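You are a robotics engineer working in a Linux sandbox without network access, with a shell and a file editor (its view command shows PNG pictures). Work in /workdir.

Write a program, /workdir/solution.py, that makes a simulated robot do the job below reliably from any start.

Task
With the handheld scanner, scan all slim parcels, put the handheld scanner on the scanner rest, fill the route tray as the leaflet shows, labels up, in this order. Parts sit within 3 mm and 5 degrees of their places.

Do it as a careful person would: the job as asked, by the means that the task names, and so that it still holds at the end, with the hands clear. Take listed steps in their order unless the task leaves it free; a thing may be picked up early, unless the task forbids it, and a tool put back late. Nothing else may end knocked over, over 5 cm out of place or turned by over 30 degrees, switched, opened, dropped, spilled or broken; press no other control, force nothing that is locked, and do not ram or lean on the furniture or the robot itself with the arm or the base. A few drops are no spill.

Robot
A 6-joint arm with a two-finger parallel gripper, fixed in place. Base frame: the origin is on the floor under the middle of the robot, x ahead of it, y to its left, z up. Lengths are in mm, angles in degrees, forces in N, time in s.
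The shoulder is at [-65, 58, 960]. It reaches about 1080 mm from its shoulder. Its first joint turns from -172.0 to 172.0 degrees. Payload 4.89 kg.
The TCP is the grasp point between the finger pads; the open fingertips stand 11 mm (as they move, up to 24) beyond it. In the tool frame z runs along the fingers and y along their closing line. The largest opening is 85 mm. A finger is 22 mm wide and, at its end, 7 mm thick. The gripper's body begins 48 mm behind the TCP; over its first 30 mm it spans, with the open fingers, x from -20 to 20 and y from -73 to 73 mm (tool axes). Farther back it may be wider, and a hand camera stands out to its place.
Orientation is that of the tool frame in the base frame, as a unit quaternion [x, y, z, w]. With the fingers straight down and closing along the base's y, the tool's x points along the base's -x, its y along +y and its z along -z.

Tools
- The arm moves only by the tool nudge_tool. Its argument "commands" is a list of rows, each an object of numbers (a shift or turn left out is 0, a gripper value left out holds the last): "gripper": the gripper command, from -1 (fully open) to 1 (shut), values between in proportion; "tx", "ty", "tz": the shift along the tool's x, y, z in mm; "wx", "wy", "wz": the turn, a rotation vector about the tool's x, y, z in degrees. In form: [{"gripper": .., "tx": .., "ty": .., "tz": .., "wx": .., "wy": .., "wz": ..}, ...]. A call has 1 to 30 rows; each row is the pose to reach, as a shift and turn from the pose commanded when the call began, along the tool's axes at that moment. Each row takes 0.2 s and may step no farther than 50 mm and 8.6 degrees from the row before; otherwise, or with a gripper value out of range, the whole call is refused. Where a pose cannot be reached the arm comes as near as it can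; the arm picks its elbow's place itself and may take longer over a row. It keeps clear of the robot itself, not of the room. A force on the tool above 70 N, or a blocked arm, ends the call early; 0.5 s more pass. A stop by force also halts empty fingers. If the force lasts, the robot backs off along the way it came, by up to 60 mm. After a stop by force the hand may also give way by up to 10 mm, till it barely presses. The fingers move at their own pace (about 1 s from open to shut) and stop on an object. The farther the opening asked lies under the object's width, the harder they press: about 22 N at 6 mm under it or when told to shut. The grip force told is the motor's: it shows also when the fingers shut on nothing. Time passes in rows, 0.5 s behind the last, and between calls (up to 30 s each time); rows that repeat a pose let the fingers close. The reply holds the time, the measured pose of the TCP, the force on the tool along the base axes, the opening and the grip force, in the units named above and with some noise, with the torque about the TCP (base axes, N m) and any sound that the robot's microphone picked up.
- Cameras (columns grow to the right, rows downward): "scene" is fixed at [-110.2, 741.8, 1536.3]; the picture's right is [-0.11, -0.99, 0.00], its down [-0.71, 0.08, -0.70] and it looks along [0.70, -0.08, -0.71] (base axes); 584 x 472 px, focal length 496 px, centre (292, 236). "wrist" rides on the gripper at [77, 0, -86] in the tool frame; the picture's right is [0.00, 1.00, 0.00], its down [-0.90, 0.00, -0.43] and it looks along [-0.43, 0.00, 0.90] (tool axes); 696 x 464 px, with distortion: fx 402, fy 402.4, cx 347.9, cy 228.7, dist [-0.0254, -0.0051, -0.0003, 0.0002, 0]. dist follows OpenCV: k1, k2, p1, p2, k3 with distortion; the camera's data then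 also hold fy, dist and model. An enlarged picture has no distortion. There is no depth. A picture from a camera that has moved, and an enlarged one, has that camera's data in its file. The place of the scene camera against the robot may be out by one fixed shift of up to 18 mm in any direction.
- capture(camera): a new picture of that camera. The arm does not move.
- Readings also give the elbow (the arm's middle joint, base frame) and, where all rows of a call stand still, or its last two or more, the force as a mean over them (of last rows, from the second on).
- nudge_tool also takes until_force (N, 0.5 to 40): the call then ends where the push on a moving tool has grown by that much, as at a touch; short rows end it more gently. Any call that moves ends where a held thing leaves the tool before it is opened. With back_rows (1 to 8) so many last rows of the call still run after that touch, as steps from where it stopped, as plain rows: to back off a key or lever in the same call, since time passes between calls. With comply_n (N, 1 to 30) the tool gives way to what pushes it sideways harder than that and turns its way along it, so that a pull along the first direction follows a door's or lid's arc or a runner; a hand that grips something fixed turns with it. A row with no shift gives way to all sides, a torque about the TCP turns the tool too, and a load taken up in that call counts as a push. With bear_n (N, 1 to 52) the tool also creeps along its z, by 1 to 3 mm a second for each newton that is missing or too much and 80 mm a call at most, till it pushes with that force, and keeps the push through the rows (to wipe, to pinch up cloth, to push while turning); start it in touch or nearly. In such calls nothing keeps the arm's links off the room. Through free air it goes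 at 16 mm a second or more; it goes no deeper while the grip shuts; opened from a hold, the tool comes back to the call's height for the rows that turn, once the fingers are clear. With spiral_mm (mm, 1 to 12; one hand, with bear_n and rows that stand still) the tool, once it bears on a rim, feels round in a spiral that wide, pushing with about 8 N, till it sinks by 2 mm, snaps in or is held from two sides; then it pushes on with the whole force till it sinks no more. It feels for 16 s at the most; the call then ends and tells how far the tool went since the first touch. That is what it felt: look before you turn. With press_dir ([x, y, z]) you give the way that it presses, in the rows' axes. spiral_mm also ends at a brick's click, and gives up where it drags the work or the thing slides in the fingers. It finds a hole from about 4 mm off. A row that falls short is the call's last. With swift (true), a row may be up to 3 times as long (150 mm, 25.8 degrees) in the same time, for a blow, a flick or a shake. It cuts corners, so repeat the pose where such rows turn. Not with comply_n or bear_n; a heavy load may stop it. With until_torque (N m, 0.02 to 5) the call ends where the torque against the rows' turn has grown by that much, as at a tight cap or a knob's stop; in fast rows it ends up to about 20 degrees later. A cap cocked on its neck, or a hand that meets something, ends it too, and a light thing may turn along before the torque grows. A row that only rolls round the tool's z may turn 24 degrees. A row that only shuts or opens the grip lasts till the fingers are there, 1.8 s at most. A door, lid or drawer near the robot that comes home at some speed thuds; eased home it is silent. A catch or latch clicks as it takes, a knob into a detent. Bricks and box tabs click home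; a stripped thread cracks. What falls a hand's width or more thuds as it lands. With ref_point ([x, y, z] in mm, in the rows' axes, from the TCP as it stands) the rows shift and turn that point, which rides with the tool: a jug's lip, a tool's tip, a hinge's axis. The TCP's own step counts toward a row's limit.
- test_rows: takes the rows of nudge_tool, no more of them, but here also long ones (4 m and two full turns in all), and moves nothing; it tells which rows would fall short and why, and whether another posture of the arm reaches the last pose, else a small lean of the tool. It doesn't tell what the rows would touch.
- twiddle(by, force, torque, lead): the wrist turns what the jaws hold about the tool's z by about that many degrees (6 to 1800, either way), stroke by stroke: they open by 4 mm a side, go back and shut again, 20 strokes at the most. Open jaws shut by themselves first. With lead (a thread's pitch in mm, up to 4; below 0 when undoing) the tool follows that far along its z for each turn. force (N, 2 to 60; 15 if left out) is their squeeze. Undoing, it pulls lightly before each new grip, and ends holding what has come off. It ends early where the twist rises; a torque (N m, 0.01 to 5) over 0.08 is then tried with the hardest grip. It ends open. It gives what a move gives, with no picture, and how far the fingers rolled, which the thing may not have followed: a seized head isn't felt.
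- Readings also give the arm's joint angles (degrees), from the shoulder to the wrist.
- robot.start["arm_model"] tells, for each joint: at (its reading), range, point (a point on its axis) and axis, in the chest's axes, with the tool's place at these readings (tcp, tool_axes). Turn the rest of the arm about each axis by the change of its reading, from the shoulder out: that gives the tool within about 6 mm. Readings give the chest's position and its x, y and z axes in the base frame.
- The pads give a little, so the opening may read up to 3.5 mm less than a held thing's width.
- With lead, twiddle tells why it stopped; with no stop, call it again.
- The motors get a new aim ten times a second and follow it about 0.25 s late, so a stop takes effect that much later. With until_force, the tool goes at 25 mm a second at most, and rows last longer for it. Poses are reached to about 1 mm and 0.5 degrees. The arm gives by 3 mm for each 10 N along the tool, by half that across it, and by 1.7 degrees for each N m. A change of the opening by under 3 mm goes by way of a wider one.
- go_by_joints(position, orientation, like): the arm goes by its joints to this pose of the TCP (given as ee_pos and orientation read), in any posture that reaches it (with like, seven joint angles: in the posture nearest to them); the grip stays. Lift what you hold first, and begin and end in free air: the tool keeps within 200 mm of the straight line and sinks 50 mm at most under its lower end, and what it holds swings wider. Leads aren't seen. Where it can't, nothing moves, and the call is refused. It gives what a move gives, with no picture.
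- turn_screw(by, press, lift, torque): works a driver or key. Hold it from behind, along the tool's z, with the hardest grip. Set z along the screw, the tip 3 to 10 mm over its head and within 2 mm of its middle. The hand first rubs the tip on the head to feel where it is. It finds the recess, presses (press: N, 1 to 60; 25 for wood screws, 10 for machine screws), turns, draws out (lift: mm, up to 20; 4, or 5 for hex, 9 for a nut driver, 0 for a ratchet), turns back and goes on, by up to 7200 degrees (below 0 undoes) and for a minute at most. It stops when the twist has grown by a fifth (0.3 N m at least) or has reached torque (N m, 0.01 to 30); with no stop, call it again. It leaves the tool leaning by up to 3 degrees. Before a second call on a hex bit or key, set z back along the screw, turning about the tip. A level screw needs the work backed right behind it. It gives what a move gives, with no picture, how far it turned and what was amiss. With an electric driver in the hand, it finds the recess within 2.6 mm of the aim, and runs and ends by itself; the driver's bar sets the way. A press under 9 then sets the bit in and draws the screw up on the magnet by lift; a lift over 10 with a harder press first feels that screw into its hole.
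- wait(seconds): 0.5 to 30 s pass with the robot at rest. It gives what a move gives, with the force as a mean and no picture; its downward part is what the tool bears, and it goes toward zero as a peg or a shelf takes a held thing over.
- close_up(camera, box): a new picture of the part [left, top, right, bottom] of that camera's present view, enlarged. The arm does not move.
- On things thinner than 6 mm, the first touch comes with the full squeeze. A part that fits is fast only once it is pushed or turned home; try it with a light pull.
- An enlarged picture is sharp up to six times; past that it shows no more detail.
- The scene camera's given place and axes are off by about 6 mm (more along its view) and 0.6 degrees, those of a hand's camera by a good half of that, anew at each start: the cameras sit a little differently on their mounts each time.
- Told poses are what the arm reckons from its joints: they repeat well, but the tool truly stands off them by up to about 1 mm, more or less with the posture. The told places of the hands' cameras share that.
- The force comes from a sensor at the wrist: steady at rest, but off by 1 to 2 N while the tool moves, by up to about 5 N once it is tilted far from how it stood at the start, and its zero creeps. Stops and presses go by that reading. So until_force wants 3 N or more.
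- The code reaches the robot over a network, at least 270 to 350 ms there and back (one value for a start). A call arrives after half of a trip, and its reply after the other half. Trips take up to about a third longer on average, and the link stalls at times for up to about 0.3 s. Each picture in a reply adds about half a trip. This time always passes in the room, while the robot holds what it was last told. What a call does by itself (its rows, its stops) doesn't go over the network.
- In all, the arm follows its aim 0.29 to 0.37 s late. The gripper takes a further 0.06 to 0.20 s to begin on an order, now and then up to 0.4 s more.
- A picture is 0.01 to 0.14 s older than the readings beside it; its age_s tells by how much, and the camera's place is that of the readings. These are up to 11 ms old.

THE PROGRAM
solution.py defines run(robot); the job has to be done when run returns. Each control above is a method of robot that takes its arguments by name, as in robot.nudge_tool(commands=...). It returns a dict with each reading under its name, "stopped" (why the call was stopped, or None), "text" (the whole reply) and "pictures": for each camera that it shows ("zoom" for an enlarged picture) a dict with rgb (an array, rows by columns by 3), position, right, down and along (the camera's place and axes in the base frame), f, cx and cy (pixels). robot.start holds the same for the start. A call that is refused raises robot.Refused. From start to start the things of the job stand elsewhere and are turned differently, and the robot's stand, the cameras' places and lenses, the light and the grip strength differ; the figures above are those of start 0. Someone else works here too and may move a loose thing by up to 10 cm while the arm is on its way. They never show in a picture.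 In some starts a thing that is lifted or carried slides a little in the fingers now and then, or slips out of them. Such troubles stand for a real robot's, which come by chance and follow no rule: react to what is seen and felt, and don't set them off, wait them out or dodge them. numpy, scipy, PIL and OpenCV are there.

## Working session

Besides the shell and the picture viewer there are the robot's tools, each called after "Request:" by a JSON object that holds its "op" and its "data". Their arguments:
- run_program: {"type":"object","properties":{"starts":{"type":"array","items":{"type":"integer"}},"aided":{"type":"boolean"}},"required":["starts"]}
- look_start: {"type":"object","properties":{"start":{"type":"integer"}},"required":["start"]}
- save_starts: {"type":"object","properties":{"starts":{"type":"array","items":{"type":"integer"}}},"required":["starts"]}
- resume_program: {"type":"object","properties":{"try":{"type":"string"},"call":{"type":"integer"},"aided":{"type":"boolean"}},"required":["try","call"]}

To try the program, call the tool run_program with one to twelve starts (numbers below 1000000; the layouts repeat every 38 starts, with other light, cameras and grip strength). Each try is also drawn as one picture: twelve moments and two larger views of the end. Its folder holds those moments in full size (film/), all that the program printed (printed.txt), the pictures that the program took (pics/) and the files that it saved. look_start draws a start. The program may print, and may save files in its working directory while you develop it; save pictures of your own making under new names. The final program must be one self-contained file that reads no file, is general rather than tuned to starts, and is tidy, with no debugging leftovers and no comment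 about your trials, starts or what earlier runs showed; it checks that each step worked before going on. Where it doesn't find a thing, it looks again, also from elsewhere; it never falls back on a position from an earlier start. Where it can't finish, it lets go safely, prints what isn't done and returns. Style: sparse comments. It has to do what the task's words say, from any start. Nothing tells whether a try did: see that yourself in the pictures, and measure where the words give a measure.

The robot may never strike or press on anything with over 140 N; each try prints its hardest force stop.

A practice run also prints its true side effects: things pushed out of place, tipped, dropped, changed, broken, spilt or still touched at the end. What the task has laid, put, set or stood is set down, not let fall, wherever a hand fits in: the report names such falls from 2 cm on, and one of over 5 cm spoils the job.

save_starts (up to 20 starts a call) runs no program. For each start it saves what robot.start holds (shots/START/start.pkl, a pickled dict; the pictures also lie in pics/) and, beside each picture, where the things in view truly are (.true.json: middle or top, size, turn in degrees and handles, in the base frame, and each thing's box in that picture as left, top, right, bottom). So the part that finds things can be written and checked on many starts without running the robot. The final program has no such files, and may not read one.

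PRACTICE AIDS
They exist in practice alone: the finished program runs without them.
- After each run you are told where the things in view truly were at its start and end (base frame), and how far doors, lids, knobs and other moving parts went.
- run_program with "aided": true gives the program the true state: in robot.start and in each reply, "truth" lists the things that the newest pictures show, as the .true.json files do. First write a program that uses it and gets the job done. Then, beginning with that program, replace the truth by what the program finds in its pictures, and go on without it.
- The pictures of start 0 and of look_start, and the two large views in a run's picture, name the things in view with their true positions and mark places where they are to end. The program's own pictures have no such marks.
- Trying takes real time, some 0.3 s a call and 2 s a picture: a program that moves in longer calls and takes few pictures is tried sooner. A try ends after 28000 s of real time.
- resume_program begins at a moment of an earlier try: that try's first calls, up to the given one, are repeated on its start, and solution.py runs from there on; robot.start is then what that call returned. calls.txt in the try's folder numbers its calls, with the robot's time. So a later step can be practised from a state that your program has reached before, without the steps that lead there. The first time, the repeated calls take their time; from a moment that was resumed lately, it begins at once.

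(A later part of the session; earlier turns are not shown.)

```bash
cd /workdir && ls && wc -l src/*.py && cat build.sh && cat tmp/x.py && ls runs | tail -20
```

```text
build.sh
dev
lg
mont.py
pics
runs
shots
solution.py
src
start0
tmp
  113 src/10_base.py
  276 src/20_vision.py
  386 src/25_things.py
  116 src/30_arm.py
  486 src/40_job.py
 1377 total
#!/bin/sh
cd /workdir; cat src/*.py > solution.py
[ "$1" = dev ] && cat dev/debug.py >> solution.py
[ -n "$2" ] && cat "$2" >> solution.py
python3 -m py_compile solution.py && rm -rf __pycache__; wc -l solution.py

def run(robot):
    st = robot.wait(seconds=0.5); st['pictures'] = robot.capture(camera='wrist')['pictures']
    class R:
        start = st; Refused = robot.Refused
        def __getattr__(s, n): return getattr(robot, n)
    j = Job(R()); j.arm.mount = twist([-1.77, -1.45, 2.35, -0.17, 0.05, -0.02]); P = {'route tray': [626.11, 579.12, 756.0, -48.74], 'parcel K-37': [449.53, 764.18, 818.96, -50.69], 'parcel K-22': [414.57, 935.25, 806.63, -50.85], 'parcel K-14': [385.85, 707.86, 813.87, -45.7], 'parcel M-41': [349.67, 876.98, 818.09, -45.64], 'parcel M-18': [513.46, 820.48, 813.12, -46.74], 'parcel M-05': [285.93, 821.26, 810.93, -51.63], 'stand': [828.21, 308.79, 758.0, -41.97], 'scanner': [883.2, 237.09, 829.48, 48.14], 'divider 1': [607.87, 658.04, 785.33, -48.66], 'divider 2': [550.76, 607.9, 785.2, -48.73], 'divider 3': [702.34, 549.86, 785.45, -48.93], 'divider 4': [810.17, 379.28, 848.87, -41.86]}
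    j.tray.pose = frame(*P['route tray']); j.stand.shift_to(frame(*P['stand']))
    for t in j.others(None):
        if t.name in P: t.pose = frame(*P[t.name]); j.file(t)
    try:
        exec('d=j.dividers[3]; j.stand.parts.pop(d,None); d.pose=frame(640,520,870,-48); j.arm.grip(85); j.locate(d); j.dividers,keep=j.dividers,None; j.put(d, grips_for(d, (15, 9), (0, -27, 27, -37, 37), (20, 35)), Place(j.tray, frame(*SLOTS[3], 30)))', dict(globals(), j=j))
    except (Trouble, Failure) as e: print('Stopped', e)
    j.stand_clear()
042_start49
042_start50
042_start51
042_start52
042_start53
042_start57
043_start76
043_start77
043_start78
043_start79
043_start80
043_start82
043_start83
043_start86
043_start91
043_start92
043_start93
043_start94
044_start92
045_start76
```

```bash
cd /workdir && cat src/10_base.py src/20_vision.py
```

```text
"""Scan the slim parcels, put the scanner back and fill the route tray as the leaflet shows."""
from collections import namedtuple
from contextlib import suppress
from functools import partial
from itertools import product

import cv2
import numpy as np
from scipy.ndimage import gaussian_filter1d
from scipy.optimize import least_squares
from scipy.spatial.transform import Rotation

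# Millimetres and degrees. A part's frame lies in the middle of its top face with x along its length.
# The frames of tray and stand lie in the middle of their floors, x to the right and y to the back.
DESK = 750.0
TRAY_FLOOR, TRAY_DEPTH = DESK + 6, 30.0
BOARD_TOP = DESK + 8
TRAY, BOARD = (292.0, 232.0, 6.0), (270.0, 210.0, 8.0)
SCANNER, DIVIDER, CARD = (160.0, 76.0, 19.5), (137.0, 4.0, 30.0), (70.0, 2.5, 75.0)
REST = (90.0, -17.0, 71.5, 90.0)
PEG = (14.0, 13.0, 15.0)
DIVIDER_RACK, CARD_RACK = [(-60.0, y) for y in (-80.0, -40.0, 0.0, 40.0)], (-60.0, 80.0)
SLOTS, POCKET = [(-72.0, 38.0), (-72.0, -38.0), (72.0, 38.0), (72.0, -38.0)], (0.0, 121.0)
POCKET_DEPTH = 25.0
FULL_OPENING = 85.0

Kind = namedtuple("Kind", "size cell body tape")
PARCELS = {  # in the leaflet's order
    "K-37": Kind((122, 53, 62), (-72, -76), (64, 91, 65), (95, 71, 42)),
    "K-22": Kind((120, 52, 52), (-72, 0), (153, 154, 155), (138, 112, 58)),
    "K-14": Kind((124, 54, 58), (-72, 76), (118, 95, 63), (83, 60, 37)),
    "M-41": Kind((120, 53, 60), (72, -76), (43, 43, 47), (162, 97, 22)),
    "M-18": Kind((124, 52, 56), (72, 0), (115, 52, 45), (135, 108, 56)),
    "M-05": Kind((121, 54, 54), (72, 76), (145, 123, 46), (77, 58, 39)),
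}
PAPER, BLUE, GREEN, WOOD = (178, 183, 195), (35, 62, 155), (125, 135, 105), (135, 105, 62)
SCREEN, YELLOW, BLACK, ORANGE = (65, 145, 230), (195, 160, 65), (25, 27, 32), (200, 85, 30)


class Trouble(Exception):
    """A step did not go as it should and may be tried again."""


class Failure(Exception):
    """The job cannot go on."""


def twist(v):
    """A shift and a rotation vector as a 4x4 pose."""
    pose = np.eye(4)
    pose[:3, :3] = Rotation.from_rotvec(v[3:], degrees=True).as_matrix()
    pose[:3, 3] = v[:3]
    return pose


def untwist(pose):
    return np.r_[pose[:3, 3], Rotation.from_matrix(pose[:3, :3]).as_rotvec(degrees=True)]


def frame(x=0.0, y=0.0, z=0.0, yaw=0.0):
    return twist([x, y, z, 0, 0, yaw])


def pitch(angle):
    return twist([0, 0, 0, 0, angle, 0])


def roll(angle):
    return twist([0, 0, 0, angle, 0, 0])


def between(a, b):
    """Pose b in the frame of pose a."""
    return np.linalg.solve(a, b)


def blend(a, b, share):
    return a @ twist(untwist(between(a, b)) * share)


def apply(pose, points):
    return np.asarray(points, float) @ pose[:3, :3].T + pose[:3, 3]


def raised(pose, height):
    return frame(z=height) @ pose


def yaw_of(pose):
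    return np.degrees(np.arctan2(-pose[0, 1], pose[1, 1]))


def near(a, b, distance, angle):
    v = untwist(between(a, b))
    return np.linalg.norm(v[:3]) <= distance and np.linalg.norm(v[3:]) <= angle


def corners(xs, ys, zs):
    return np.array(list(product(xs, ys, zs)), float)


def box_distance(points, pose, size):
    """Signed distance from a box that hangs below a pose."""
    local = apply(np.linalg.inv(pose), points) + (0, 0, size[2] / 2)
    excess = np.abs(local) - np.divide(size, 2)
    return np.linalg.norm(np.maximum(excess, 0), axis=-1) + np.minimum(excess.max(-1), 0)


def fingertip(opening):
    """How far the fingertips stand beyond the TCP."""
    return np.sqrt(57.15 ** 2 - (opening / 2 - 5.5) ** 2) - 32.6


# ---------------------------------------------------------------- seeing

Edges = namedtuple("Edges", "points normals tangents contrast glossy")
Fit = namedtuple("Fit", "pose share count score")
FLAT, UPRIGHT, GRIPPED, FREE = [0, 1, 5], [0, 1, 2, 5], [0, 1, 2, 4, 5], [0, 1, 2, 3, 4, 5]  # axes that a fit may move
WIDE = (10.0, 5.0, 3.0, 1.5)  # how far edges are looked for, round by round, from a rough start


class View:
    """A picture and its camera. `mount` corrects the camera's told pose."""

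    def __init__(self, picture, mount=np.eye(4)):
        self.rgb = np.asarray(picture["rgb"], np.float32)
        axes = np.column_stack([picture["right"], picture["down"], picture["along"]])
        self.told = np.eye(4)
        self.told[:3, :3] = Rotation.from_matrix(axes).as_matrix()
        self.told[:3, 3] = picture["position"]
        self.pose = self.told @ mount
        self.focal = np.array([picture["f"], picture.get("fy", picture["f"])], float)
        self.centre = np.array([picture["cx"], picture["cy"]], float) - 0.5
        self.distortion = np.asarray(picture.get("dist", np.zeros(5)), float)
        self.clear = np.zeros(self.rgb.shape[:2], np.uint8)
        self.clear[2:-2, 2:-2] = 1

    def project(self, points, pose=None):
        pose = self.pose if pose is None else pose
        local = (points - pose[:3, 3]) @ pose[:3, :3]
        depth = np.maximum(local[..., 2], 1.0)
        x, y = local[..., 0] / depth, local[..., 1] / depth
        k1, k2, p1, p2, k3 = self.distortion
        r2 = np.minimum(x * x + y * y, 2.0)
        k = 1 + r2 * (k1 + r2 * (k2 + r2 * k3))
        bent = np.stack([x * k + 2 * p1 * x * y + p2 * (r2 + 2 * x * x),
                         y * k + 2 * p2 * x * y + p1 * (r2 + 2 * y * y)], -1)
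        return np.clip(bent * self.focal + self.centre, -9999, 9999)

    def hide(self, points):
        """Marks what lies behind the convex hull of the points as not seen."""
        cv2.fillConvexPoly(self.clear, cv2.convexHull(self.project(points).round().astype(np.int32)), 0)

    def hide_hand(self, tool, opening):
        tip, half = fingertip(opening), opening / 2
        for side in (-1, 1):
            self.hide(apply(tool, corners((-13, 13), (side * (half - 1), side * (half + 10)), (tip - 40, tip + 2))))
            self.hide(apply(tool, corners((-16, 16), (side * (half + 5), side * (half + 15)), (tip - 45, tip - 8))))
            self.hide(apply(tool, corners((-21, 21), (side * (half - 1), side * (half + 32)), (-55, tip - 37))))

    def sample(self, points, blur=0.0):
        """Colours at a 2-d array of points, and whether each is seen."""
        uv = self.project(points).astype(np.float32)
        rgb = cv2.GaussianBlur(self.rgb, (0, 0), blur) if blur > 0.4 else self.rgb
        return (cv2.remap(rgb, uv, None, cv2.INTER_CUBIC, borderMode=cv2.BORDER_REPLICATE),
                cv2.remap(self.clear, uv, None, cv2.INTER_NEAREST) > 0)

    def flat(self, pose, half_x, half_y, step):
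        """The picture laid on the xy plane of a pose: columns along x, rows along y."""
        x, y = np.meshgrid(np.arange(-half_x, half_x + step / 2, step), np.arange(-half_y, half_y + step / 2, step))
        pixels = step * self.focal[0] / np.linalg.norm(pose[:3, 3] - self.pose[:3, 3])
        return self.sample(apply(pose, np.stack([x, y, 0 * x], -1)), 0.4 * pixels)


def tone(rgb):
    return np.log(np.maximum(rgb, 0) + 25.0).astype(np.float32)


def woodiness(rgb):
    shade = tone(rgb)
    return np.clip(shade[..., :1] - shade[..., 1:2], 0.0, 0.12)


def blueness(rgb):
    shade = tone(rgb)
    return shade[..., 2:] - shade[..., :1]


def whiteness(rgb):
    return tone(rgb).min(-1, keepdims=True)


def orangeness(rgb):
    shade = tone(rgb)
    return np.clip(shade[..., :1] - shade[..., 1:2], 0.2, 0.6)


def paint(patches, step):
    """Draws (x, y, width, height, colour) patches; the first one sets the size."""
    half = [int(side / 2 / step) for side in patches[0][2:4]]
    x, y = np.meshgrid(*((np.arange((2 * n + 1) * 4) - (4 * n + 1.5)) * step / 4 for n in half))
    canvas = np.zeros(x.shape + (3,), np.float32) + np.float32(patches[0][4])
    for cx, cy, width, height, colour in patches[1:]:
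        canvas[(abs(x - cx) <= width / 2) & (abs(y - cy) <= height / 2)] = colour
    return cv2.resize(canvas, None, fx=0.25, fy=0.25, interpolation=cv2.INTER_AREA)


def likeness(view, pose, patches, feature):
    """The correlation between a flat pattern and what the picture shows at a pose."""
    pattern = paint(patches, 2.0)
    rgb, seen = view.flat(pose, pattern.shape[1] - 1, pattern.shape[0] - 1, 2.0)
    if seen.sum() < 30:
        return 0.0
    a, b = (values - values.mean(0) for values in (feature(rgb)[seen], feature(pattern)[seen]))
    return np.sum(a * b) / (np.linalg.norm(a) * np.linalg.norm(b) + 1e-6)


def search(view, around, radius, turns, patches, step, feature=tone):
    """The best few matches of a flat pattern near a pose, as (score, pose)."""
    pattern = feature(paint(patches, step))
    rows, columns, reach = pattern.shape[0] // 2, pattern.shape[1] // 2, round(radius / step)
    matches = []
    for turn in turns:
        pose = around @ frame(yaw=turn)
        rgb, seen = view.flat(pose, (columns + reach) * step, (rows + reach) * step, step)
        if seen.sum() < rows * columns:
            continue
        weight = cv2.GaussianBlur(seen.astype(np.float32), (0, 0), 4)[..., None] + 1e-3
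        nearby = cv2.GaussianBlur(rgb * seen[..., None], (0, 0), 4) + 1e-3 * rgb[seen].mean(0)
        rgb[~seen] = (nearby / weight)[~seen]
        scores = np.nan_to_num(cv2.matchTemplate(feature(rgb), pattern, cv2.TM_CCOEFF_NORMED))
        scores[cv2.blur(seen.astype(np.float32), pattern.shape[1::-1])[rows:-rows, columns:-columns] < 0.55] = 0
        peaks = (scores == cv2.dilate(scores, np.ones((9, 9)))) & (scores > 0.25)
        matches += [(scores[row, column], pose, (column - reach) * step, (row - reach) * step)
                    for row, column in zip(*np.nonzero(peaks))]
    best = []
    for score, pose, x, y in sorted(matches, key=lambda match: -match[0])[:150]:
        pose = pose @ frame(x, y)
        if len(best) < 6 and not any(near(pose, other, 25, 40) for _, other in best):
            best.append((score, pose))
    return best


def lettering(code):
    """A code in bold letters as the scanner shows it."""
    cells = []
    for letter in code:
        canvas = np.zeros((140, 140), np.uint8)
        cv2.putText(canvas, letter, (20, 110), cv2.FONT_HERSHEY_SIMPLEX, 3.5, 255, 14)
        x, y, width, height = cv2.boundingRect(canvas)
        glyph = canvas[y:y + height, x:x + width]
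        if letter == "-":
            glyph = np.pad(glyph, ((3 * height, 3 * height // 2), (0, 0)))
        if letter == "1":
            glyph = np.pad(glyph, ((0, 0), (0, width // 2)))
            glyph[-14:] = 255
        ink, left, right = {"-": (12, 2, 1), "M": (32, 3, 3)}.get(letter, (30, 3, 0) if letter.isalpha() else (22, 2, 1))
        cells.append(np.pad(cv2.resize(glyph, (ink, 32), interpolation=cv2.INTER_AREA), ((3, 3), (left, right))))
    return np.float32(np.hstack(cells))


def read_code(band, codes):
    """Which of the codes stands in a picture of white text on blue, or None."""
    text = cv2.GaussianBlur(band[..., 0], (0, 0), 1.5)

    def score(code):
        letters = cv2.GaussianBlur(lettering(code), (0, 0), 2.0)
        return max(cv2.matchTemplate(text, cv2.resize(letters, None, fx=size, fy=size), cv2.TM_CCOEFF_NORMED).max()
                   for size in (0.94, 0.97, 1.0, 1.03, 1.06))

    best = max(codes, key=score)
    return best if score(best) > 0.78 else None


def line(start, end, normal, inner, outer, spacing=3.0, glossy=False):
    """Sample points on an edge whose colour goes from inner to outer along the normal; glare may reverse a glossy one."""
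    start, end = np.asarray(start, float), np.asarray(end, float)
    length = np.linalg.norm(end - start)
    count = max(3, int(length / spacing))
    contrast = np.subtract(inner, outer)
    common = (np.asarray(normal, float), (end - start) / length, contrast / np.linalg.norm(contrast), [glossy])
    return Edges(np.linspace(start, end, count), *(np.tile(field, (count, 1)) for field in common))


def join(parts):
    return Edges(*(np.concatenate(field) for field in zip(*parts)))


def outline(x, y, width, height, inner, outer, top=0.0, bottom=None, eye=None, spacing=3.0):
    """A rectangle's edges. With an eye it is the top of a box: the edges that face the eye are taken at its bottom, if any."""
    parts = []
    for nx, ny in ((1, 0), (-1, 0), (0, 1), (0, -1)):
        middle = np.array([x + nx * width / 2, y + ny * height / 2, top])
        if eye is not None and (eye - middle) @ (nx, ny, 0) > (2 if bottom is None else 0):
            if bottom is None:
                continue
            middle[2] = bottom
        half = (height if nx else width) / 2
        along = np.array([ny, nx, 0]) * (half - min(2.5, half * 0.6))
        parts.append(line(middle - along, middle + along, (nx, ny, 0), inner, outer, spacing))
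    return join(parts)


def silhouette(size, eye, inner, outer):
    """The edges of a box, hung below its frame, at which it ends as seen from an eye."""
    half = np.divide(size, 2)
    middle, parts = np.array([0, 0, -half[2]]), []
    for axis, a, b in product(range(3), (-1, 1), (-1, 1)):
        along, one, other = np.roll(np.eye(3), -axis, 0) * [[1], [a], [b]]
        centre = middle + half * (one + other)
        if ((eye - centre) @ one > 0) != ((eye - centre) @ other > 0):
            reach = along * half[axis] * 0.9
            parts.append(line(centre - reach, centre + reach, (one + other) / np.sqrt(2), inner, outer, glossy=True))
    return join(parts)


def find_edges(view, pose, edges, reach):
    """Looks for each edge point within reach (mm): (seen, found, pixels, normals in the picture)."""
    points, normals = apply(pose, edges.points), edges.normals @ pose[:3, :3].T
    pixels = view.project(points)
    along = view.project(points + edges.tangents @ pose[:3, :3].T) - pixels
    across = np.stack([along[:, 1], -along[:, 0]], 1)
    across /= np.linalg.norm(across, axis=1, keepdims=True) + 1e-9
    scale = np.abs(((view.project(points + normals) - pixels) * across).sum(1))
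    step = 0.33 / np.maximum(scale, 0.05)
    count = int(np.clip(reach / np.median(step), 4, 150)) + 5
    offsets = np.arange(-count, count + 1) * step[:, None]
    rgb, seen = view.sample(points[:, None] + offsets[..., None] * normals[:, None])
    profile = np.einsum("ijk,ik->ij", rgb, edges.contrast)
    slope = -gaussian_filter1d(profile, 2.5, axis=1, order=1) * seen
    slope, offsets = np.where(edges.glossy, np.abs(slope), slope)[:, 4:-4], offsets[:, 4:-4]
    peaks = (slope[:, 1:-1] >= slope[:, :-2]) & (slope[:, 1:-1] > slope[:, 2:])
    nearness = 1 - 0.5 * np.linspace(-1, 1, peaks.shape[1]) ** 2
    best = np.argmax(slope[:, 1:-1] * peaks * nearness, 1) + 1
    rows = np.arange(len(best))
    before, peak, after = (slope[rows, best + k] for k in (-1, 0, 1))
    shift = offsets[rows, best] + step * 0.5 * (before - after) / np.minimum(before - 2 * peak + after, -1e-6)
    seen = seen[:, count - 4:count + 5].all(1) & (scale > 0.15)
    found = seen & peaks[rows, best - 1] & (peak > 0.8)
    return seen, found, view.project(points + shift[:, None] * normals), across


def fit(views, pose, model, free=FLAT, reaches=(6.0, 3.0, 1.5)):
    """Moves a pose until the edges of model(eye) lie on those of the pictures."""
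    first = pose
    for reach in reaches:
        models = [model(between(pose, view.pose)[:3, 3]) for view in views]
        sightings = [find_edges(view, pose, edges, reach) for view, edges in zip(views, models)]
        seen, found, pixels, across = map(np.concatenate, zip(*sightings))
        if found.sum() < 12:
            return Fit(pose, 0.0, 0, -np.inf)

        def moved(values, start=pose):
            v = np.zeros(6)
            v[free] = values
            return start @ twist(v)

        def misses(values):
            shown = np.concatenate([view.project(apply(moved(values), edges.points)) for view, edges in zip(views, models)])
            return np.r_[((shown - pixels) * across)[found].sum(1), 0.05 * values]

        result = least_squares(misses, np.zeros(len(free)), loss="cauchy", f_scale=reach / 4, x_scale=1.0)
        pose = moved(result.x)
    per_mm = views[0].focal[0] / np.linalg.norm(pose[:3, 3] - views[0].pose[:3, 3])
    normals = join(models).normals
    matched = normals[found][np.abs(result.fun[:found.sum()]) < max(1.0, 0.55 * per_mm)]
    shares = np.square(matched).sum(0) / np.maximum(np.square(normals[seen]).sum(0), 3)
    share = min(shares[axis] for axis in (0, 1) if axis in free)
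    return Fit(pose, share * near(first, pose, 3 * reaches[0], 30), len(matched), 2 * len(matched) - seen.sum())


def calibrate(views, poses, start, edges):
    """The camera's true seat on the hand and the target's pose, from views of one level target."""
    values = np.zeros(9)
    for reach in (3.0, 1.5):
        sightings = [find_edges(view, pose, edges, reach) for view, pose in zip(views, poses)]

        def misses(v):
            points, mount = apply(start @ frame(v[6], v[7], 0, v[8]), edges.points), twist(v[:6])
            return np.concatenate([((view.project(points[found], view.told @ mount) - pixels[found]) * across[found]).sum(1)
                                   for view, (_, found, pixels, across) in zip(views, sightings)] + [0.3 * v[3:6]])

        values = least_squares(misses, values, loss="soft_l1", f_scale=reach / 4).x
        poses = [start @ frame(values[6], values[7], 0, values[8])] * len(views)
        for view in views:
            view.pose = view.told @ twist(values[:6])
    return twist(values[:6]), poses[0]
```

```bash
cd /workdir && cat src/25_things.py
```

```text
# ---------------------------------------------------------------- the things

class Thing:
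    """Something that the program finds, with its last known pose."""
    free = UPRIGHT
    least = (0.45, 30)  # share (along each axis) and number of edge points that have to match
    spare, lift = 14.0, 50.0  # added opening of the fingers; height from which it is approached
    play, turns = (2.0, 2.0, 5.0), (0, 180)  # how far from its place it may sit, and which ways round
    descent, tries = [(5.0, 5.0)], [(0, 0)]  # (height, step) stages of lowering it; shifts to try where it catches
    leans = [*map(pitch, (0, 12, -12, 30, -30)), *map(roll, (15, -15, 30, -30))]  # tried where it does not seem level

    def __init__(self, name, size):
        self.name, self.size, self.pose = name, size, None

    @property
    def opening(self):
        return min(self.size[1] + self.spare, FULL_OPENING)

    @property
    def flat(self):
        return self.size[2] < self.size[1] / 5

    @property
    def sideways(self):
        """With its top turned to the side, it cannot be measured from the hand that takes it."""
        return self.pose[2, 2] < 0.6

    def edges(self, eye):
        raise NotImplementedError

    def confirm(self, view, pose):
        """The pose if the picture shows this very thing there, or None."""
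        return pose

    def shift_to(self, pose):
        self.pose = pose

    def track(self, view, starts=None, free=None, reaches=(6.0, 3.0, 1.5)):
        """Takes the pose from the best fit to a picture; tells whether the thing was seen."""
        starts, free = [self.pose] if starts is None else starts, free or self.free
        fits = [fit([view], start, self.edges, free, reaches) for start in starts]
        if self.adopt(view, [result for result in fits if result.share > 0.7]):
            return True
        poor = [result.pose for result in fits if 0.1 < result.share <= 0.7 and free == UPRIGHT]
        askew = [fit([view], pose @ lean, self.edges, FREE, WIDE) for pose, lean in product(poor, self.leans)]
        return self.adopt(view, fits + [result._replace(score=result.score - 20) for result in askew if result.share > 0.75])

    def adopt(self, view, fits):
        for pose, share, count, _ in sorted(fits, key=lambda result: -result.score):
            pose = self.confirm(view, pose) if share > self.least[0] and count >= self.least[1] else None
            if pose is not None:
                self.shift_to(pose)
                return True
        return False

    def find(self, view, arounds, free=None):
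        starts = [pose for around in arounds for _, pose in self.candidates(view, around, 220)]
        return self.track(view, starts + [self.pose] * (self.pose is not None), free, WIDE)

    def levels(self):
        """The heights at which its frame may lie: on the desk or a floor, on the tray's rim, on the parcels."""
        return [DESK + support + self.size[2] for support in (4, 36, 60)]

    def track_in_hand(self, view, pose):
        slid = [raised(pose, -down) @ pitch(angle) for down, angle in product((0, 5, 10), (0, -6, 6, -12, 12))]
        return self.track(view, slid, GRIPPED)

    def hover(self, grip):
        return self.pose @ frame(z=self.lift) @ grip

    def ways_in(self, place):
        """The poses in which it may be let go on a place, the best first."""
        return [place @ frame(yaw=turn) for turn in self.turns]

    def sits_at(self, place, leeway=1.0):
        misses = (untwist(between(place @ frame(yaw=turn), self.pose)) for turn in self.turns)
        return any(np.linalg.norm(miss[:3] / self.play) <= leeway and np.linalg.norm(miss[3:]) <= 2.5 for miss in misses)

    def hull(self, margin=2.0):
        x, y = np.divide(self.size[:2], 2) + margin
        return corners((-x, x), (-y, y), (margin / 2, -self.size[2]))


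class Holder(Thing):
    """Tray or stand; what it holds goes along with it, hides some edges and adds its own."""
    free = FLAT
    least = (0.35, 50)
    fixtures = []

    def __init__(self, name, size):
        super().__init__(name, size)
        self.parts = {}

    def shift_to(self, pose):
        self.pose = pose
        for part, place in self.parts.items():
            part.pose = pose @ place

    def solids(self, without=None):
        return self.fixtures + [(place, part.size) for part, place in self.parts.items() if part is not without]

    def with_parts(self, edges, eye):
        groups = [(None, edges)]
        for part, place in self.parts.items():
            own = part.edges(apply(np.linalg.inv(place), eye))
            turn = place[:3, :3].T
            groups.append((part, Edges(apply(place, own.points), own.normals @ turn, own.tangents @ turn, *own[3:])))
        kept = []
        for part, group in groups:
            rays = eye - group.points
            rays /= np.linalg.norm(rays, axis=1, keepdims=True)
            path = group.points[:, None] + rays[:, None] * np.arange(4, 90, 5)[:, None]
            clear = np.ones(len(rays), bool)
            for place, size in self.solids(part):
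                clear &= box_distance(path, place, size).min(1) > 1.5
            kept.append(Edges(*(field[clear] for field in group)))
        return join(kept)


class Tray(Holder):
    fixtures = ([(frame(x, 0, TRAY_DEPTH), (4, 232, TRAY_DEPTH)) for x in (-144, 0, 144)]
                + [(frame(0, y, TRAY_DEPTH), (292, 4, TRAY_DEPTH)) for y in (-114, 114)]
                + [(frame(x + end, y, TRAY_DEPTH), (10, 12, TRAY_DEPTH)) for x, y in SLOTS for end in (-65, 65)])
    pattern = ([(0, 0, 330, 280, GREEN), (0, 0, 296, 236, BLUE), (*POCKET, 78, 12, BLUE)]
               + [(*kind.cell, 70, 30, (130, 135, 145)) for kind in PARCELS.values()])

    def levels(self):
        return [TRAY_FLOOR]

    def confirm(self, view, pose):
        return frame(*pose[:2, 3], TRAY_FLOOR, yaw_of(pose))

    @staticmethod
    def labels():
        return join([outline(*kind.cell, 70.3, 30.4, PAPER, BLUE) for kind in PARCELS.values()])

    def edges(self, eye):
        return join([self.with_parts(self.labels(), eye),
                     outline(0, 0, *TRAY[:2], BLUE, GREEN, TRAY_DEPTH - 0.5, -6, eye, 5)])

    @staticmethod
    def facing(view, pose):
        """The pose, turned so that the pocket lies at its back."""
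        def pocket_seen(turn):
            rgb, seen = view.flat(pose @ frame(yaw=turn) @ frame(*POCKET, TRAY_DEPTH), 35, 3, 1.0)
            return np.mean((blueness(rgb)[..., 0] > 0.25) * seen + 0.5 * ~seen)

        return pose @ frame(yaw=max((0, 180), key=pocket_seen))

    def candidates(self, view, around, radius, turns=range(-45, 46, 5)):
        """Matches it at the height at which its contents make the plainest pattern."""
        loads = [(x + place[0, 3], place[1, 3], *rest) for part, place in self.parts.items() if isinstance(part, Parcel)
                 for x, _, *rest in part.pattern]
        height = 9 + 1.7 * len(loads)
        matches = search(view, raised(around, height), radius, turns, self.pattern + loads, 6)
        return [(score, raised(pose, -height)) for score, pose in matches]


class Stand(Holder):
    fixtures = ([(frame(90, -17, 52), (76, 100, 52))]  # the rest, and the rack's pegs with room for closing fingers
                + [(frame(x + end, y, PEG[2]), np.add(PEG, (0, 17, 0))) for x, y in DIVIDER_RACK for end in (-51.5, 51.5)])
    pattern = [(0, 0, 310, 250, GREEN), (0, 0, 270, 210, WOOD), (100, -17, 90, 180, (130, 122, 85))]

    def levels(self):
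        return [BOARD_TOP]

    def edges(self, eye):
        return self.with_parts(outline(0, 0, *BOARD[:2], (1, 0, 0), (0, 0.8, 0.2), 0, -8, eye), eye)

    def candidates(self, view, around, radius):
        return search(view, around, radius, range(-45, 46, 5), self.pattern, 5, woodiness)


class Scanner(Thing):
    least, turns = (0.62, 30), (0,)
    pattern = [(0, 0, 156, 76, BLACK), (2.6, 0, 103, 60, SCREEN), (36, 0, 8, 54, (160, 190, 235)),
               (-59, 0, 11, 24, YELLOW)]

    def edges(self, eye):
        return join([outline(2.6, 0, 102.6, 59.4, SCREEN, BLACK), outline(-59, 0, 11.3, 24, YELLOW, BLACK, 1.5)])

    def candidates(self, view, around, radius):
        return search(view, around, radius, range(-180, 180, 8), self.pattern, 4, blueness)

    def confirm(self, view, pose):
        """Checks the screen and turns the frame so that the yellow key lies at the tail."""
        def key_seen(way):
            rgb, seen = view.flat(way @ frame(-59, 0, 1.5), 3, 9, 1.0)
            return np.mean((blueness(rgb)[..., 0] < -0.45) * seen + 0.5 * ~seen)

        pose = max((pose, pose @ frame(5.2, yaw=180)), key=key_seen)
        screen, seen = view.flat(pose, 44, 26, 2.0)
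        alike = likeness(view, pose, self.pattern, tone) > 0.6 and likeness(view, pose, self.pattern, blueness) > 0.3
        return pose if alike and key_seen(pose) > 0.3 and seen.any() and np.median(blueness(screen[seen])) > 0.25 else None

    def shown_code(self, view):
        band, _ = view.flat(self.pose @ frame(-3, 14, 0, -90), 14.5, 7, 0.225)
        return read_code(band[::-1], PARCELS)


class Sheet(Thing):
    """A thin part that stands on its edge, unless it has fallen."""
    least = (0.4, 8)
    lift, leans = 45.0, []
    tries = [*product((0, 1.2, -1.2), (0, -0.9, 0.9)), (2.4, 0), (-2.4, 0)]

    @property
    def spare(self):
        return 28.0 if self.sideways else 11.0

    def edges(self, eye):
        """On edge, the ends and the far side of its top; it is too thin for its width to tell its distance."""
        if self.flat:
            return self.silhouette(eye)
        return outline(0, 0, *self.size[:2], self.contrast, (0, 0, 0), eye=eye + (0, np.copysign(5, eye[1]), 0))

    def confirm(self, view, pose):
        """Checks that its top stands out from what is seen behind it."""
        side = np.sign(between(pose, view.pose)[1, 3]) or 1
        rgb, seen = view.flat(pose @ frame(y=-side * max(3, self.size[1] / 2)), self.size[0] / 2 - 3, 3, 1.0)
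        contrast = side * (self.feature(rgb[-1]) - self.feature(rgb[0]))[seen[0] & seen[-1]]
        return None if contrast.size and np.median(contrast) < 0.1 else pose

    def track_in_hand(self, view, pose):
        """Seen edge-on it shows only its sideways place; the opening tells that it is held."""
        if not self.track(view, [pose], [1], (2.0, 1.5)):
            self.pose = pose
        return True

    def silhouette(self, eye):
        return silhouette(self.size, eye, self.colour, BLUE)

    def turned(self, pose, turn):
        """A pose turned about the sheet's middle."""
        return pose @ frame(z=-self.size[2] / 2) @ turn @ frame(z=self.size[2] / 2)

    def off_colour(self, views, pose):
        """How far the hue that the pictures show within its outline is from its own."""
        spread = np.linspace(-0.42, 0.42, 9)
        inside = apply(pose, corners(spread * self.size[0], (0,), (spread - 0.5) * self.size[2]))[None]
        rgb = np.concatenate([colours[seen] for colours, seen in (view.sample(inside) for view in views)])
        return np.percentile((tone(rgb) - tone(self.colour)).std(-1), 30) if len(rgb) else np.inf

    def find_in_two(self, views, around):
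        """Finds it however it lies, by its outline in two pictures."""
        fits = [fit(views, start, self.silhouette, FREE, WIDE) for start in [self.pose, *self.guesses(views, around)]]
        for pose, share, count, score in sorted(fits, key=lambda result: -result.score):
            if share > 0.4 and score >= max(40, 0.5 * count) and self.off_colour(views, pose) < self.hue_spread:
                self.orient(views, pose)
                return True
        return False


class Divider(Sheet):
    colour, hue_spread, contrast, feature = PAPER, 0.2, (0.3, 0.3, 0.9), staticmethod(whiteness)
    lift, play = 60.0, (3.5, 3.0, 3.0)
    descent = [(TRAY_DEPTH + 4, 4.0), (TRAY_DEPTH - 10, 1.0)]
    rests = [(21, 21, 0), (23, 57, 0), (57, 23, 0), (8, 8, 90), (8, 42, 90), (42, 8, 90), (38, 38, 90)]  # heights of its ends, lean

    def guesses(self, views, around):
        """The ways in which it may rest wherever the first picture shows a white strip."""
        eye, (length, _, height) = views[0].pose[:3, 3], self.size
        pattern = [(0, 0, length + 20, 27, BLUE), (0, 0, length, 12, PAPER)]
        strips = [pose for score, pose in search(views[0], around, 160, range(-90, 90, 4), pattern, 2.5, whiteness) if score > 0.45]
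        for strip, (*heights, lean) in product(strips, self.rests):
            rays = apply(strip, [(-length / 2, 0, 0), (length / 2, 0, 0)]) - eye
            ends = eye + rays * ((DESK + np.array(heights) - eye[2]) / rays[:, 2])[:, None]
            x, y, z = ends[1] - ends[0]
            yaw, slope = np.degrees([np.arctan2(y, x), np.arctan2(z, np.hypot(x, y))])
            yield frame(*ends.mean(0), yaw) @ pitch(-slope) @ roll(lean + 90 * self.flat) @ frame(z=height / 2)

    def orient(self, views, pose):
        """Its frame goes to whichever face is up."""
        self.pose = pose
        if abs(pose[2, 1]) > abs(pose[2, 2]):
            self.reframe()
        if self.pose[2, 2] < 0:
            self.pose = self.turned(self.pose, pitch(180))

    def reframe(self):
        length, width, height = self.size
        self.pose = self.pose @ frame(z=-height / 2) @ roll(90) @ frame(z=width / 2)
        self.size = (length, height, width)
        self.free = FREE if self.flat else UPRIGHT

    def tip_up(self, pivot, angle):
        """Lying flat on a pivot, it takes the pose that it will have once its front edge is raised."""
        lying = between(pivot, self.pose)
        self.pose = pivot @ roll(-angle) @ frame(*lying[:2, 3], self.size[2], (yaw_of(lying) + 90) % 180 - 90)
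        self.reframe()


class Card(Sheet):
    colour, hue_spread, contrast, feature = ORANGE, 0.4, (0.75, -0.6, -0.2), staticmethod(orangeness)
    play, turns = (3.5, 6.5, 4.0), (0,)
    descent = [(POCKET_DEPTH + 4, 4.0), (POCKET_DEPTH - 8, 1.0)]
    pattern = [(0, 0, 66, 70, ORANGE), (0, 19.5, 57, 16, (190, 140, 120)), (0, -16, 42, 25, (140, 140, 145))]

    def ways_in(self, place):
        """Where the pocket is too far for an upright hand, the card goes in leaning and then slides home."""
        above_mouth = self.size[2] - POCKET_DEPTH + 4
        return [place @ frame(z=-above_mouth) @ roll(lean) @ frame(z=above_mouth) for lean in range(13)]

    def guesses(self, views, around):
        """The poses that best cover the largest orange patch of each picture."""
        patches = []
        for view in views:
            orange = cv2.morphologyEx(np.uint8(orangeness(view.rgb)[..., 0] > 0.32) & view.clear, cv2.MORPH_CLOSE, np.ones((9, 9)))
            contours, _ = cv2.findContours(orange, cv2.RETR_EXTERNAL, cv2.CHAIN_APPROX_SIMPLE)
            if not contours:
                return []
            patches.append(np.float32(cv2.convexHull(max(contours, key=cv2.contourArea))))
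        middle = least_squares(lambda point: np.concatenate([view.project(point) - cv2.minAreaRect(patch)[0]
                                                             for view, patch in zip(views, patches)]), around[:3, 3]).x

        def misfit(pose):
            shapes = [cv2.convexHull(np.float32(view.project(apply(pose, self.hull(0))))) for view in views]
            return sum(cv2.contourArea(shape) - 2 * cv2.intersectConvexConvex(shape, patch)[0] for shape, patch in zip(shapes, patches))

        poses = [frame(*middle, yaw) @ roll(lean) @ pitch(turn) @ frame(z=self.size[2] / 2)
                 for yaw, lean, turn in product(range(0, 180, 10), range(-90, 90, 15), range(0, 90, 15))]
        return [self.turned(pose, pitch(turn)) for pose in sorted(poses, key=misfit)[:20] for turn in (0, 90)]

    def orient(self, views, pose):
        """Goes by its print, and keeps it facing as it did."""
        pose = pose if pose[:3, 1] @ self.pose[:3, 1] > 0 else pose @ frame(yaw=180)
        face = frame(z=-self.size[2] / 2) @ roll(90)
        self.pose = max((self.turned(pose, pitch(turn)) for turn in (0, 90, 180, 270)),
                        key=lambda way: likeness(views[-1], way @ face, self.pattern, tone))


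class Parcel(Thing):
    lift, turns = 72.0, (0,)
    print_marks = [(0, 11, 38, 9, (110, 112, 120)), (-14, -2.5, 17, 9, (95, 97, 105)), (21, -16, 18, 8, (115, 117, 125))]

    def __init__(self, code):
        self.code, self.kind = code, PARCELS[code]
        super().__init__(f"parcel {code}", self.kind.size)
        body, tape, reach = self.kind.body, self.kind.tape, self.size[0] / 2 - 3
        lines = []
        for side in (-1, 1):
            lines.append(line((side * 33, -11, 0), (side * 33, 11, 0), (side, 0, 0), PAPER, tape, 1.5, True))
            for end in (-1, 1):
                lines += [line((end * 36, side * 13, 0), (end * reach, side * 13, 0), (0, side, 0), tape, body, 2, True),
                          line((end * 33, side * 15, 0), (end * 33, side * 22, 0), (end, 0, 0), PAPER, body, 1.5)]
        self.lines = join(lines)
        length, width, _ = self.size
        self.pattern = [(0, 0, length - 2, width - 1, body), (0, 0, length, 26, tape),
                        (0, 0, 66, 49, PAPER), (0, 0, 56, 40, (150, 154, 165))]

    def edges(self, eye):
        """On a white box the label's sides hardly show, so the box's own outline stands in for them."""
        if min(self.kind.body) > 120:
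            return join([self.lines, outline(0, 0, self.size[0] - 0.7, self.size[1] - 0.7, PAPER, BLACK, eye=eye)])
        return join([self.lines] + [line((-30, side * 24.5, 0), (30, side * 24.5, 0), (0, side, 0), PAPER, self.kind.body)
                                    for side in (-1, 1)])

    def ways_in(self, place):
        """Where the grip does not let it in with its print upright, it goes in end for end and is turned afterwards."""
        return [place, place @ frame(yaw=180)]

    def candidates(self, view, around, radius):
        return search(view, around, radius, range(-88, 89, 8), self.pattern, 4)

    def confirm(self, view, pose):
        """Checks the colours and turns the frame so that the label's print stands upright."""
        rgb, seen = view.flat(pose, 56, 23, 1.0)
        x, y = np.meshgrid(np.abs(np.arange(-56, 57)), np.abs(np.arange(-23, 24)))
        areas = [seen & area for area in (x < 31, (x > 37) & (y > 15), (x > 37) & (y < 11))]
        if min(area.sum() for area in areas) < 40:
            return None
        paper = np.percentile(rgb[areas[0]], 85, axis=0)
        colours = tone(np.array([np.median(rgb[areas[1]], 0), np.percentile(rgb[areas[2]], 25, 0)]) * PAPER / paper)

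        def misfit(code):
            difference = colours - tone(np.array([PARCELS[code].body, PARCELS[code].tape]))
            return difference[0].var() + 0.05 * difference[0].mean() ** 2 + min(0.3 * difference[1].var(), 0.015)

        if min(PARCELS, key=misfit) != self.code or misfit(self.code) > 0.03:
            return None
        marks = paint([(0, 0, 112, 46, PAPER)] + self.print_marks, 1.0)[..., 1]
        green = rgb[..., 1][areas[0]]
        upright = (marks - marks[::-1, ::-1])[areas[0]] @ (green - green.mean()) >= 0
        return pose if upright else pose @ frame(yaw=180)
```

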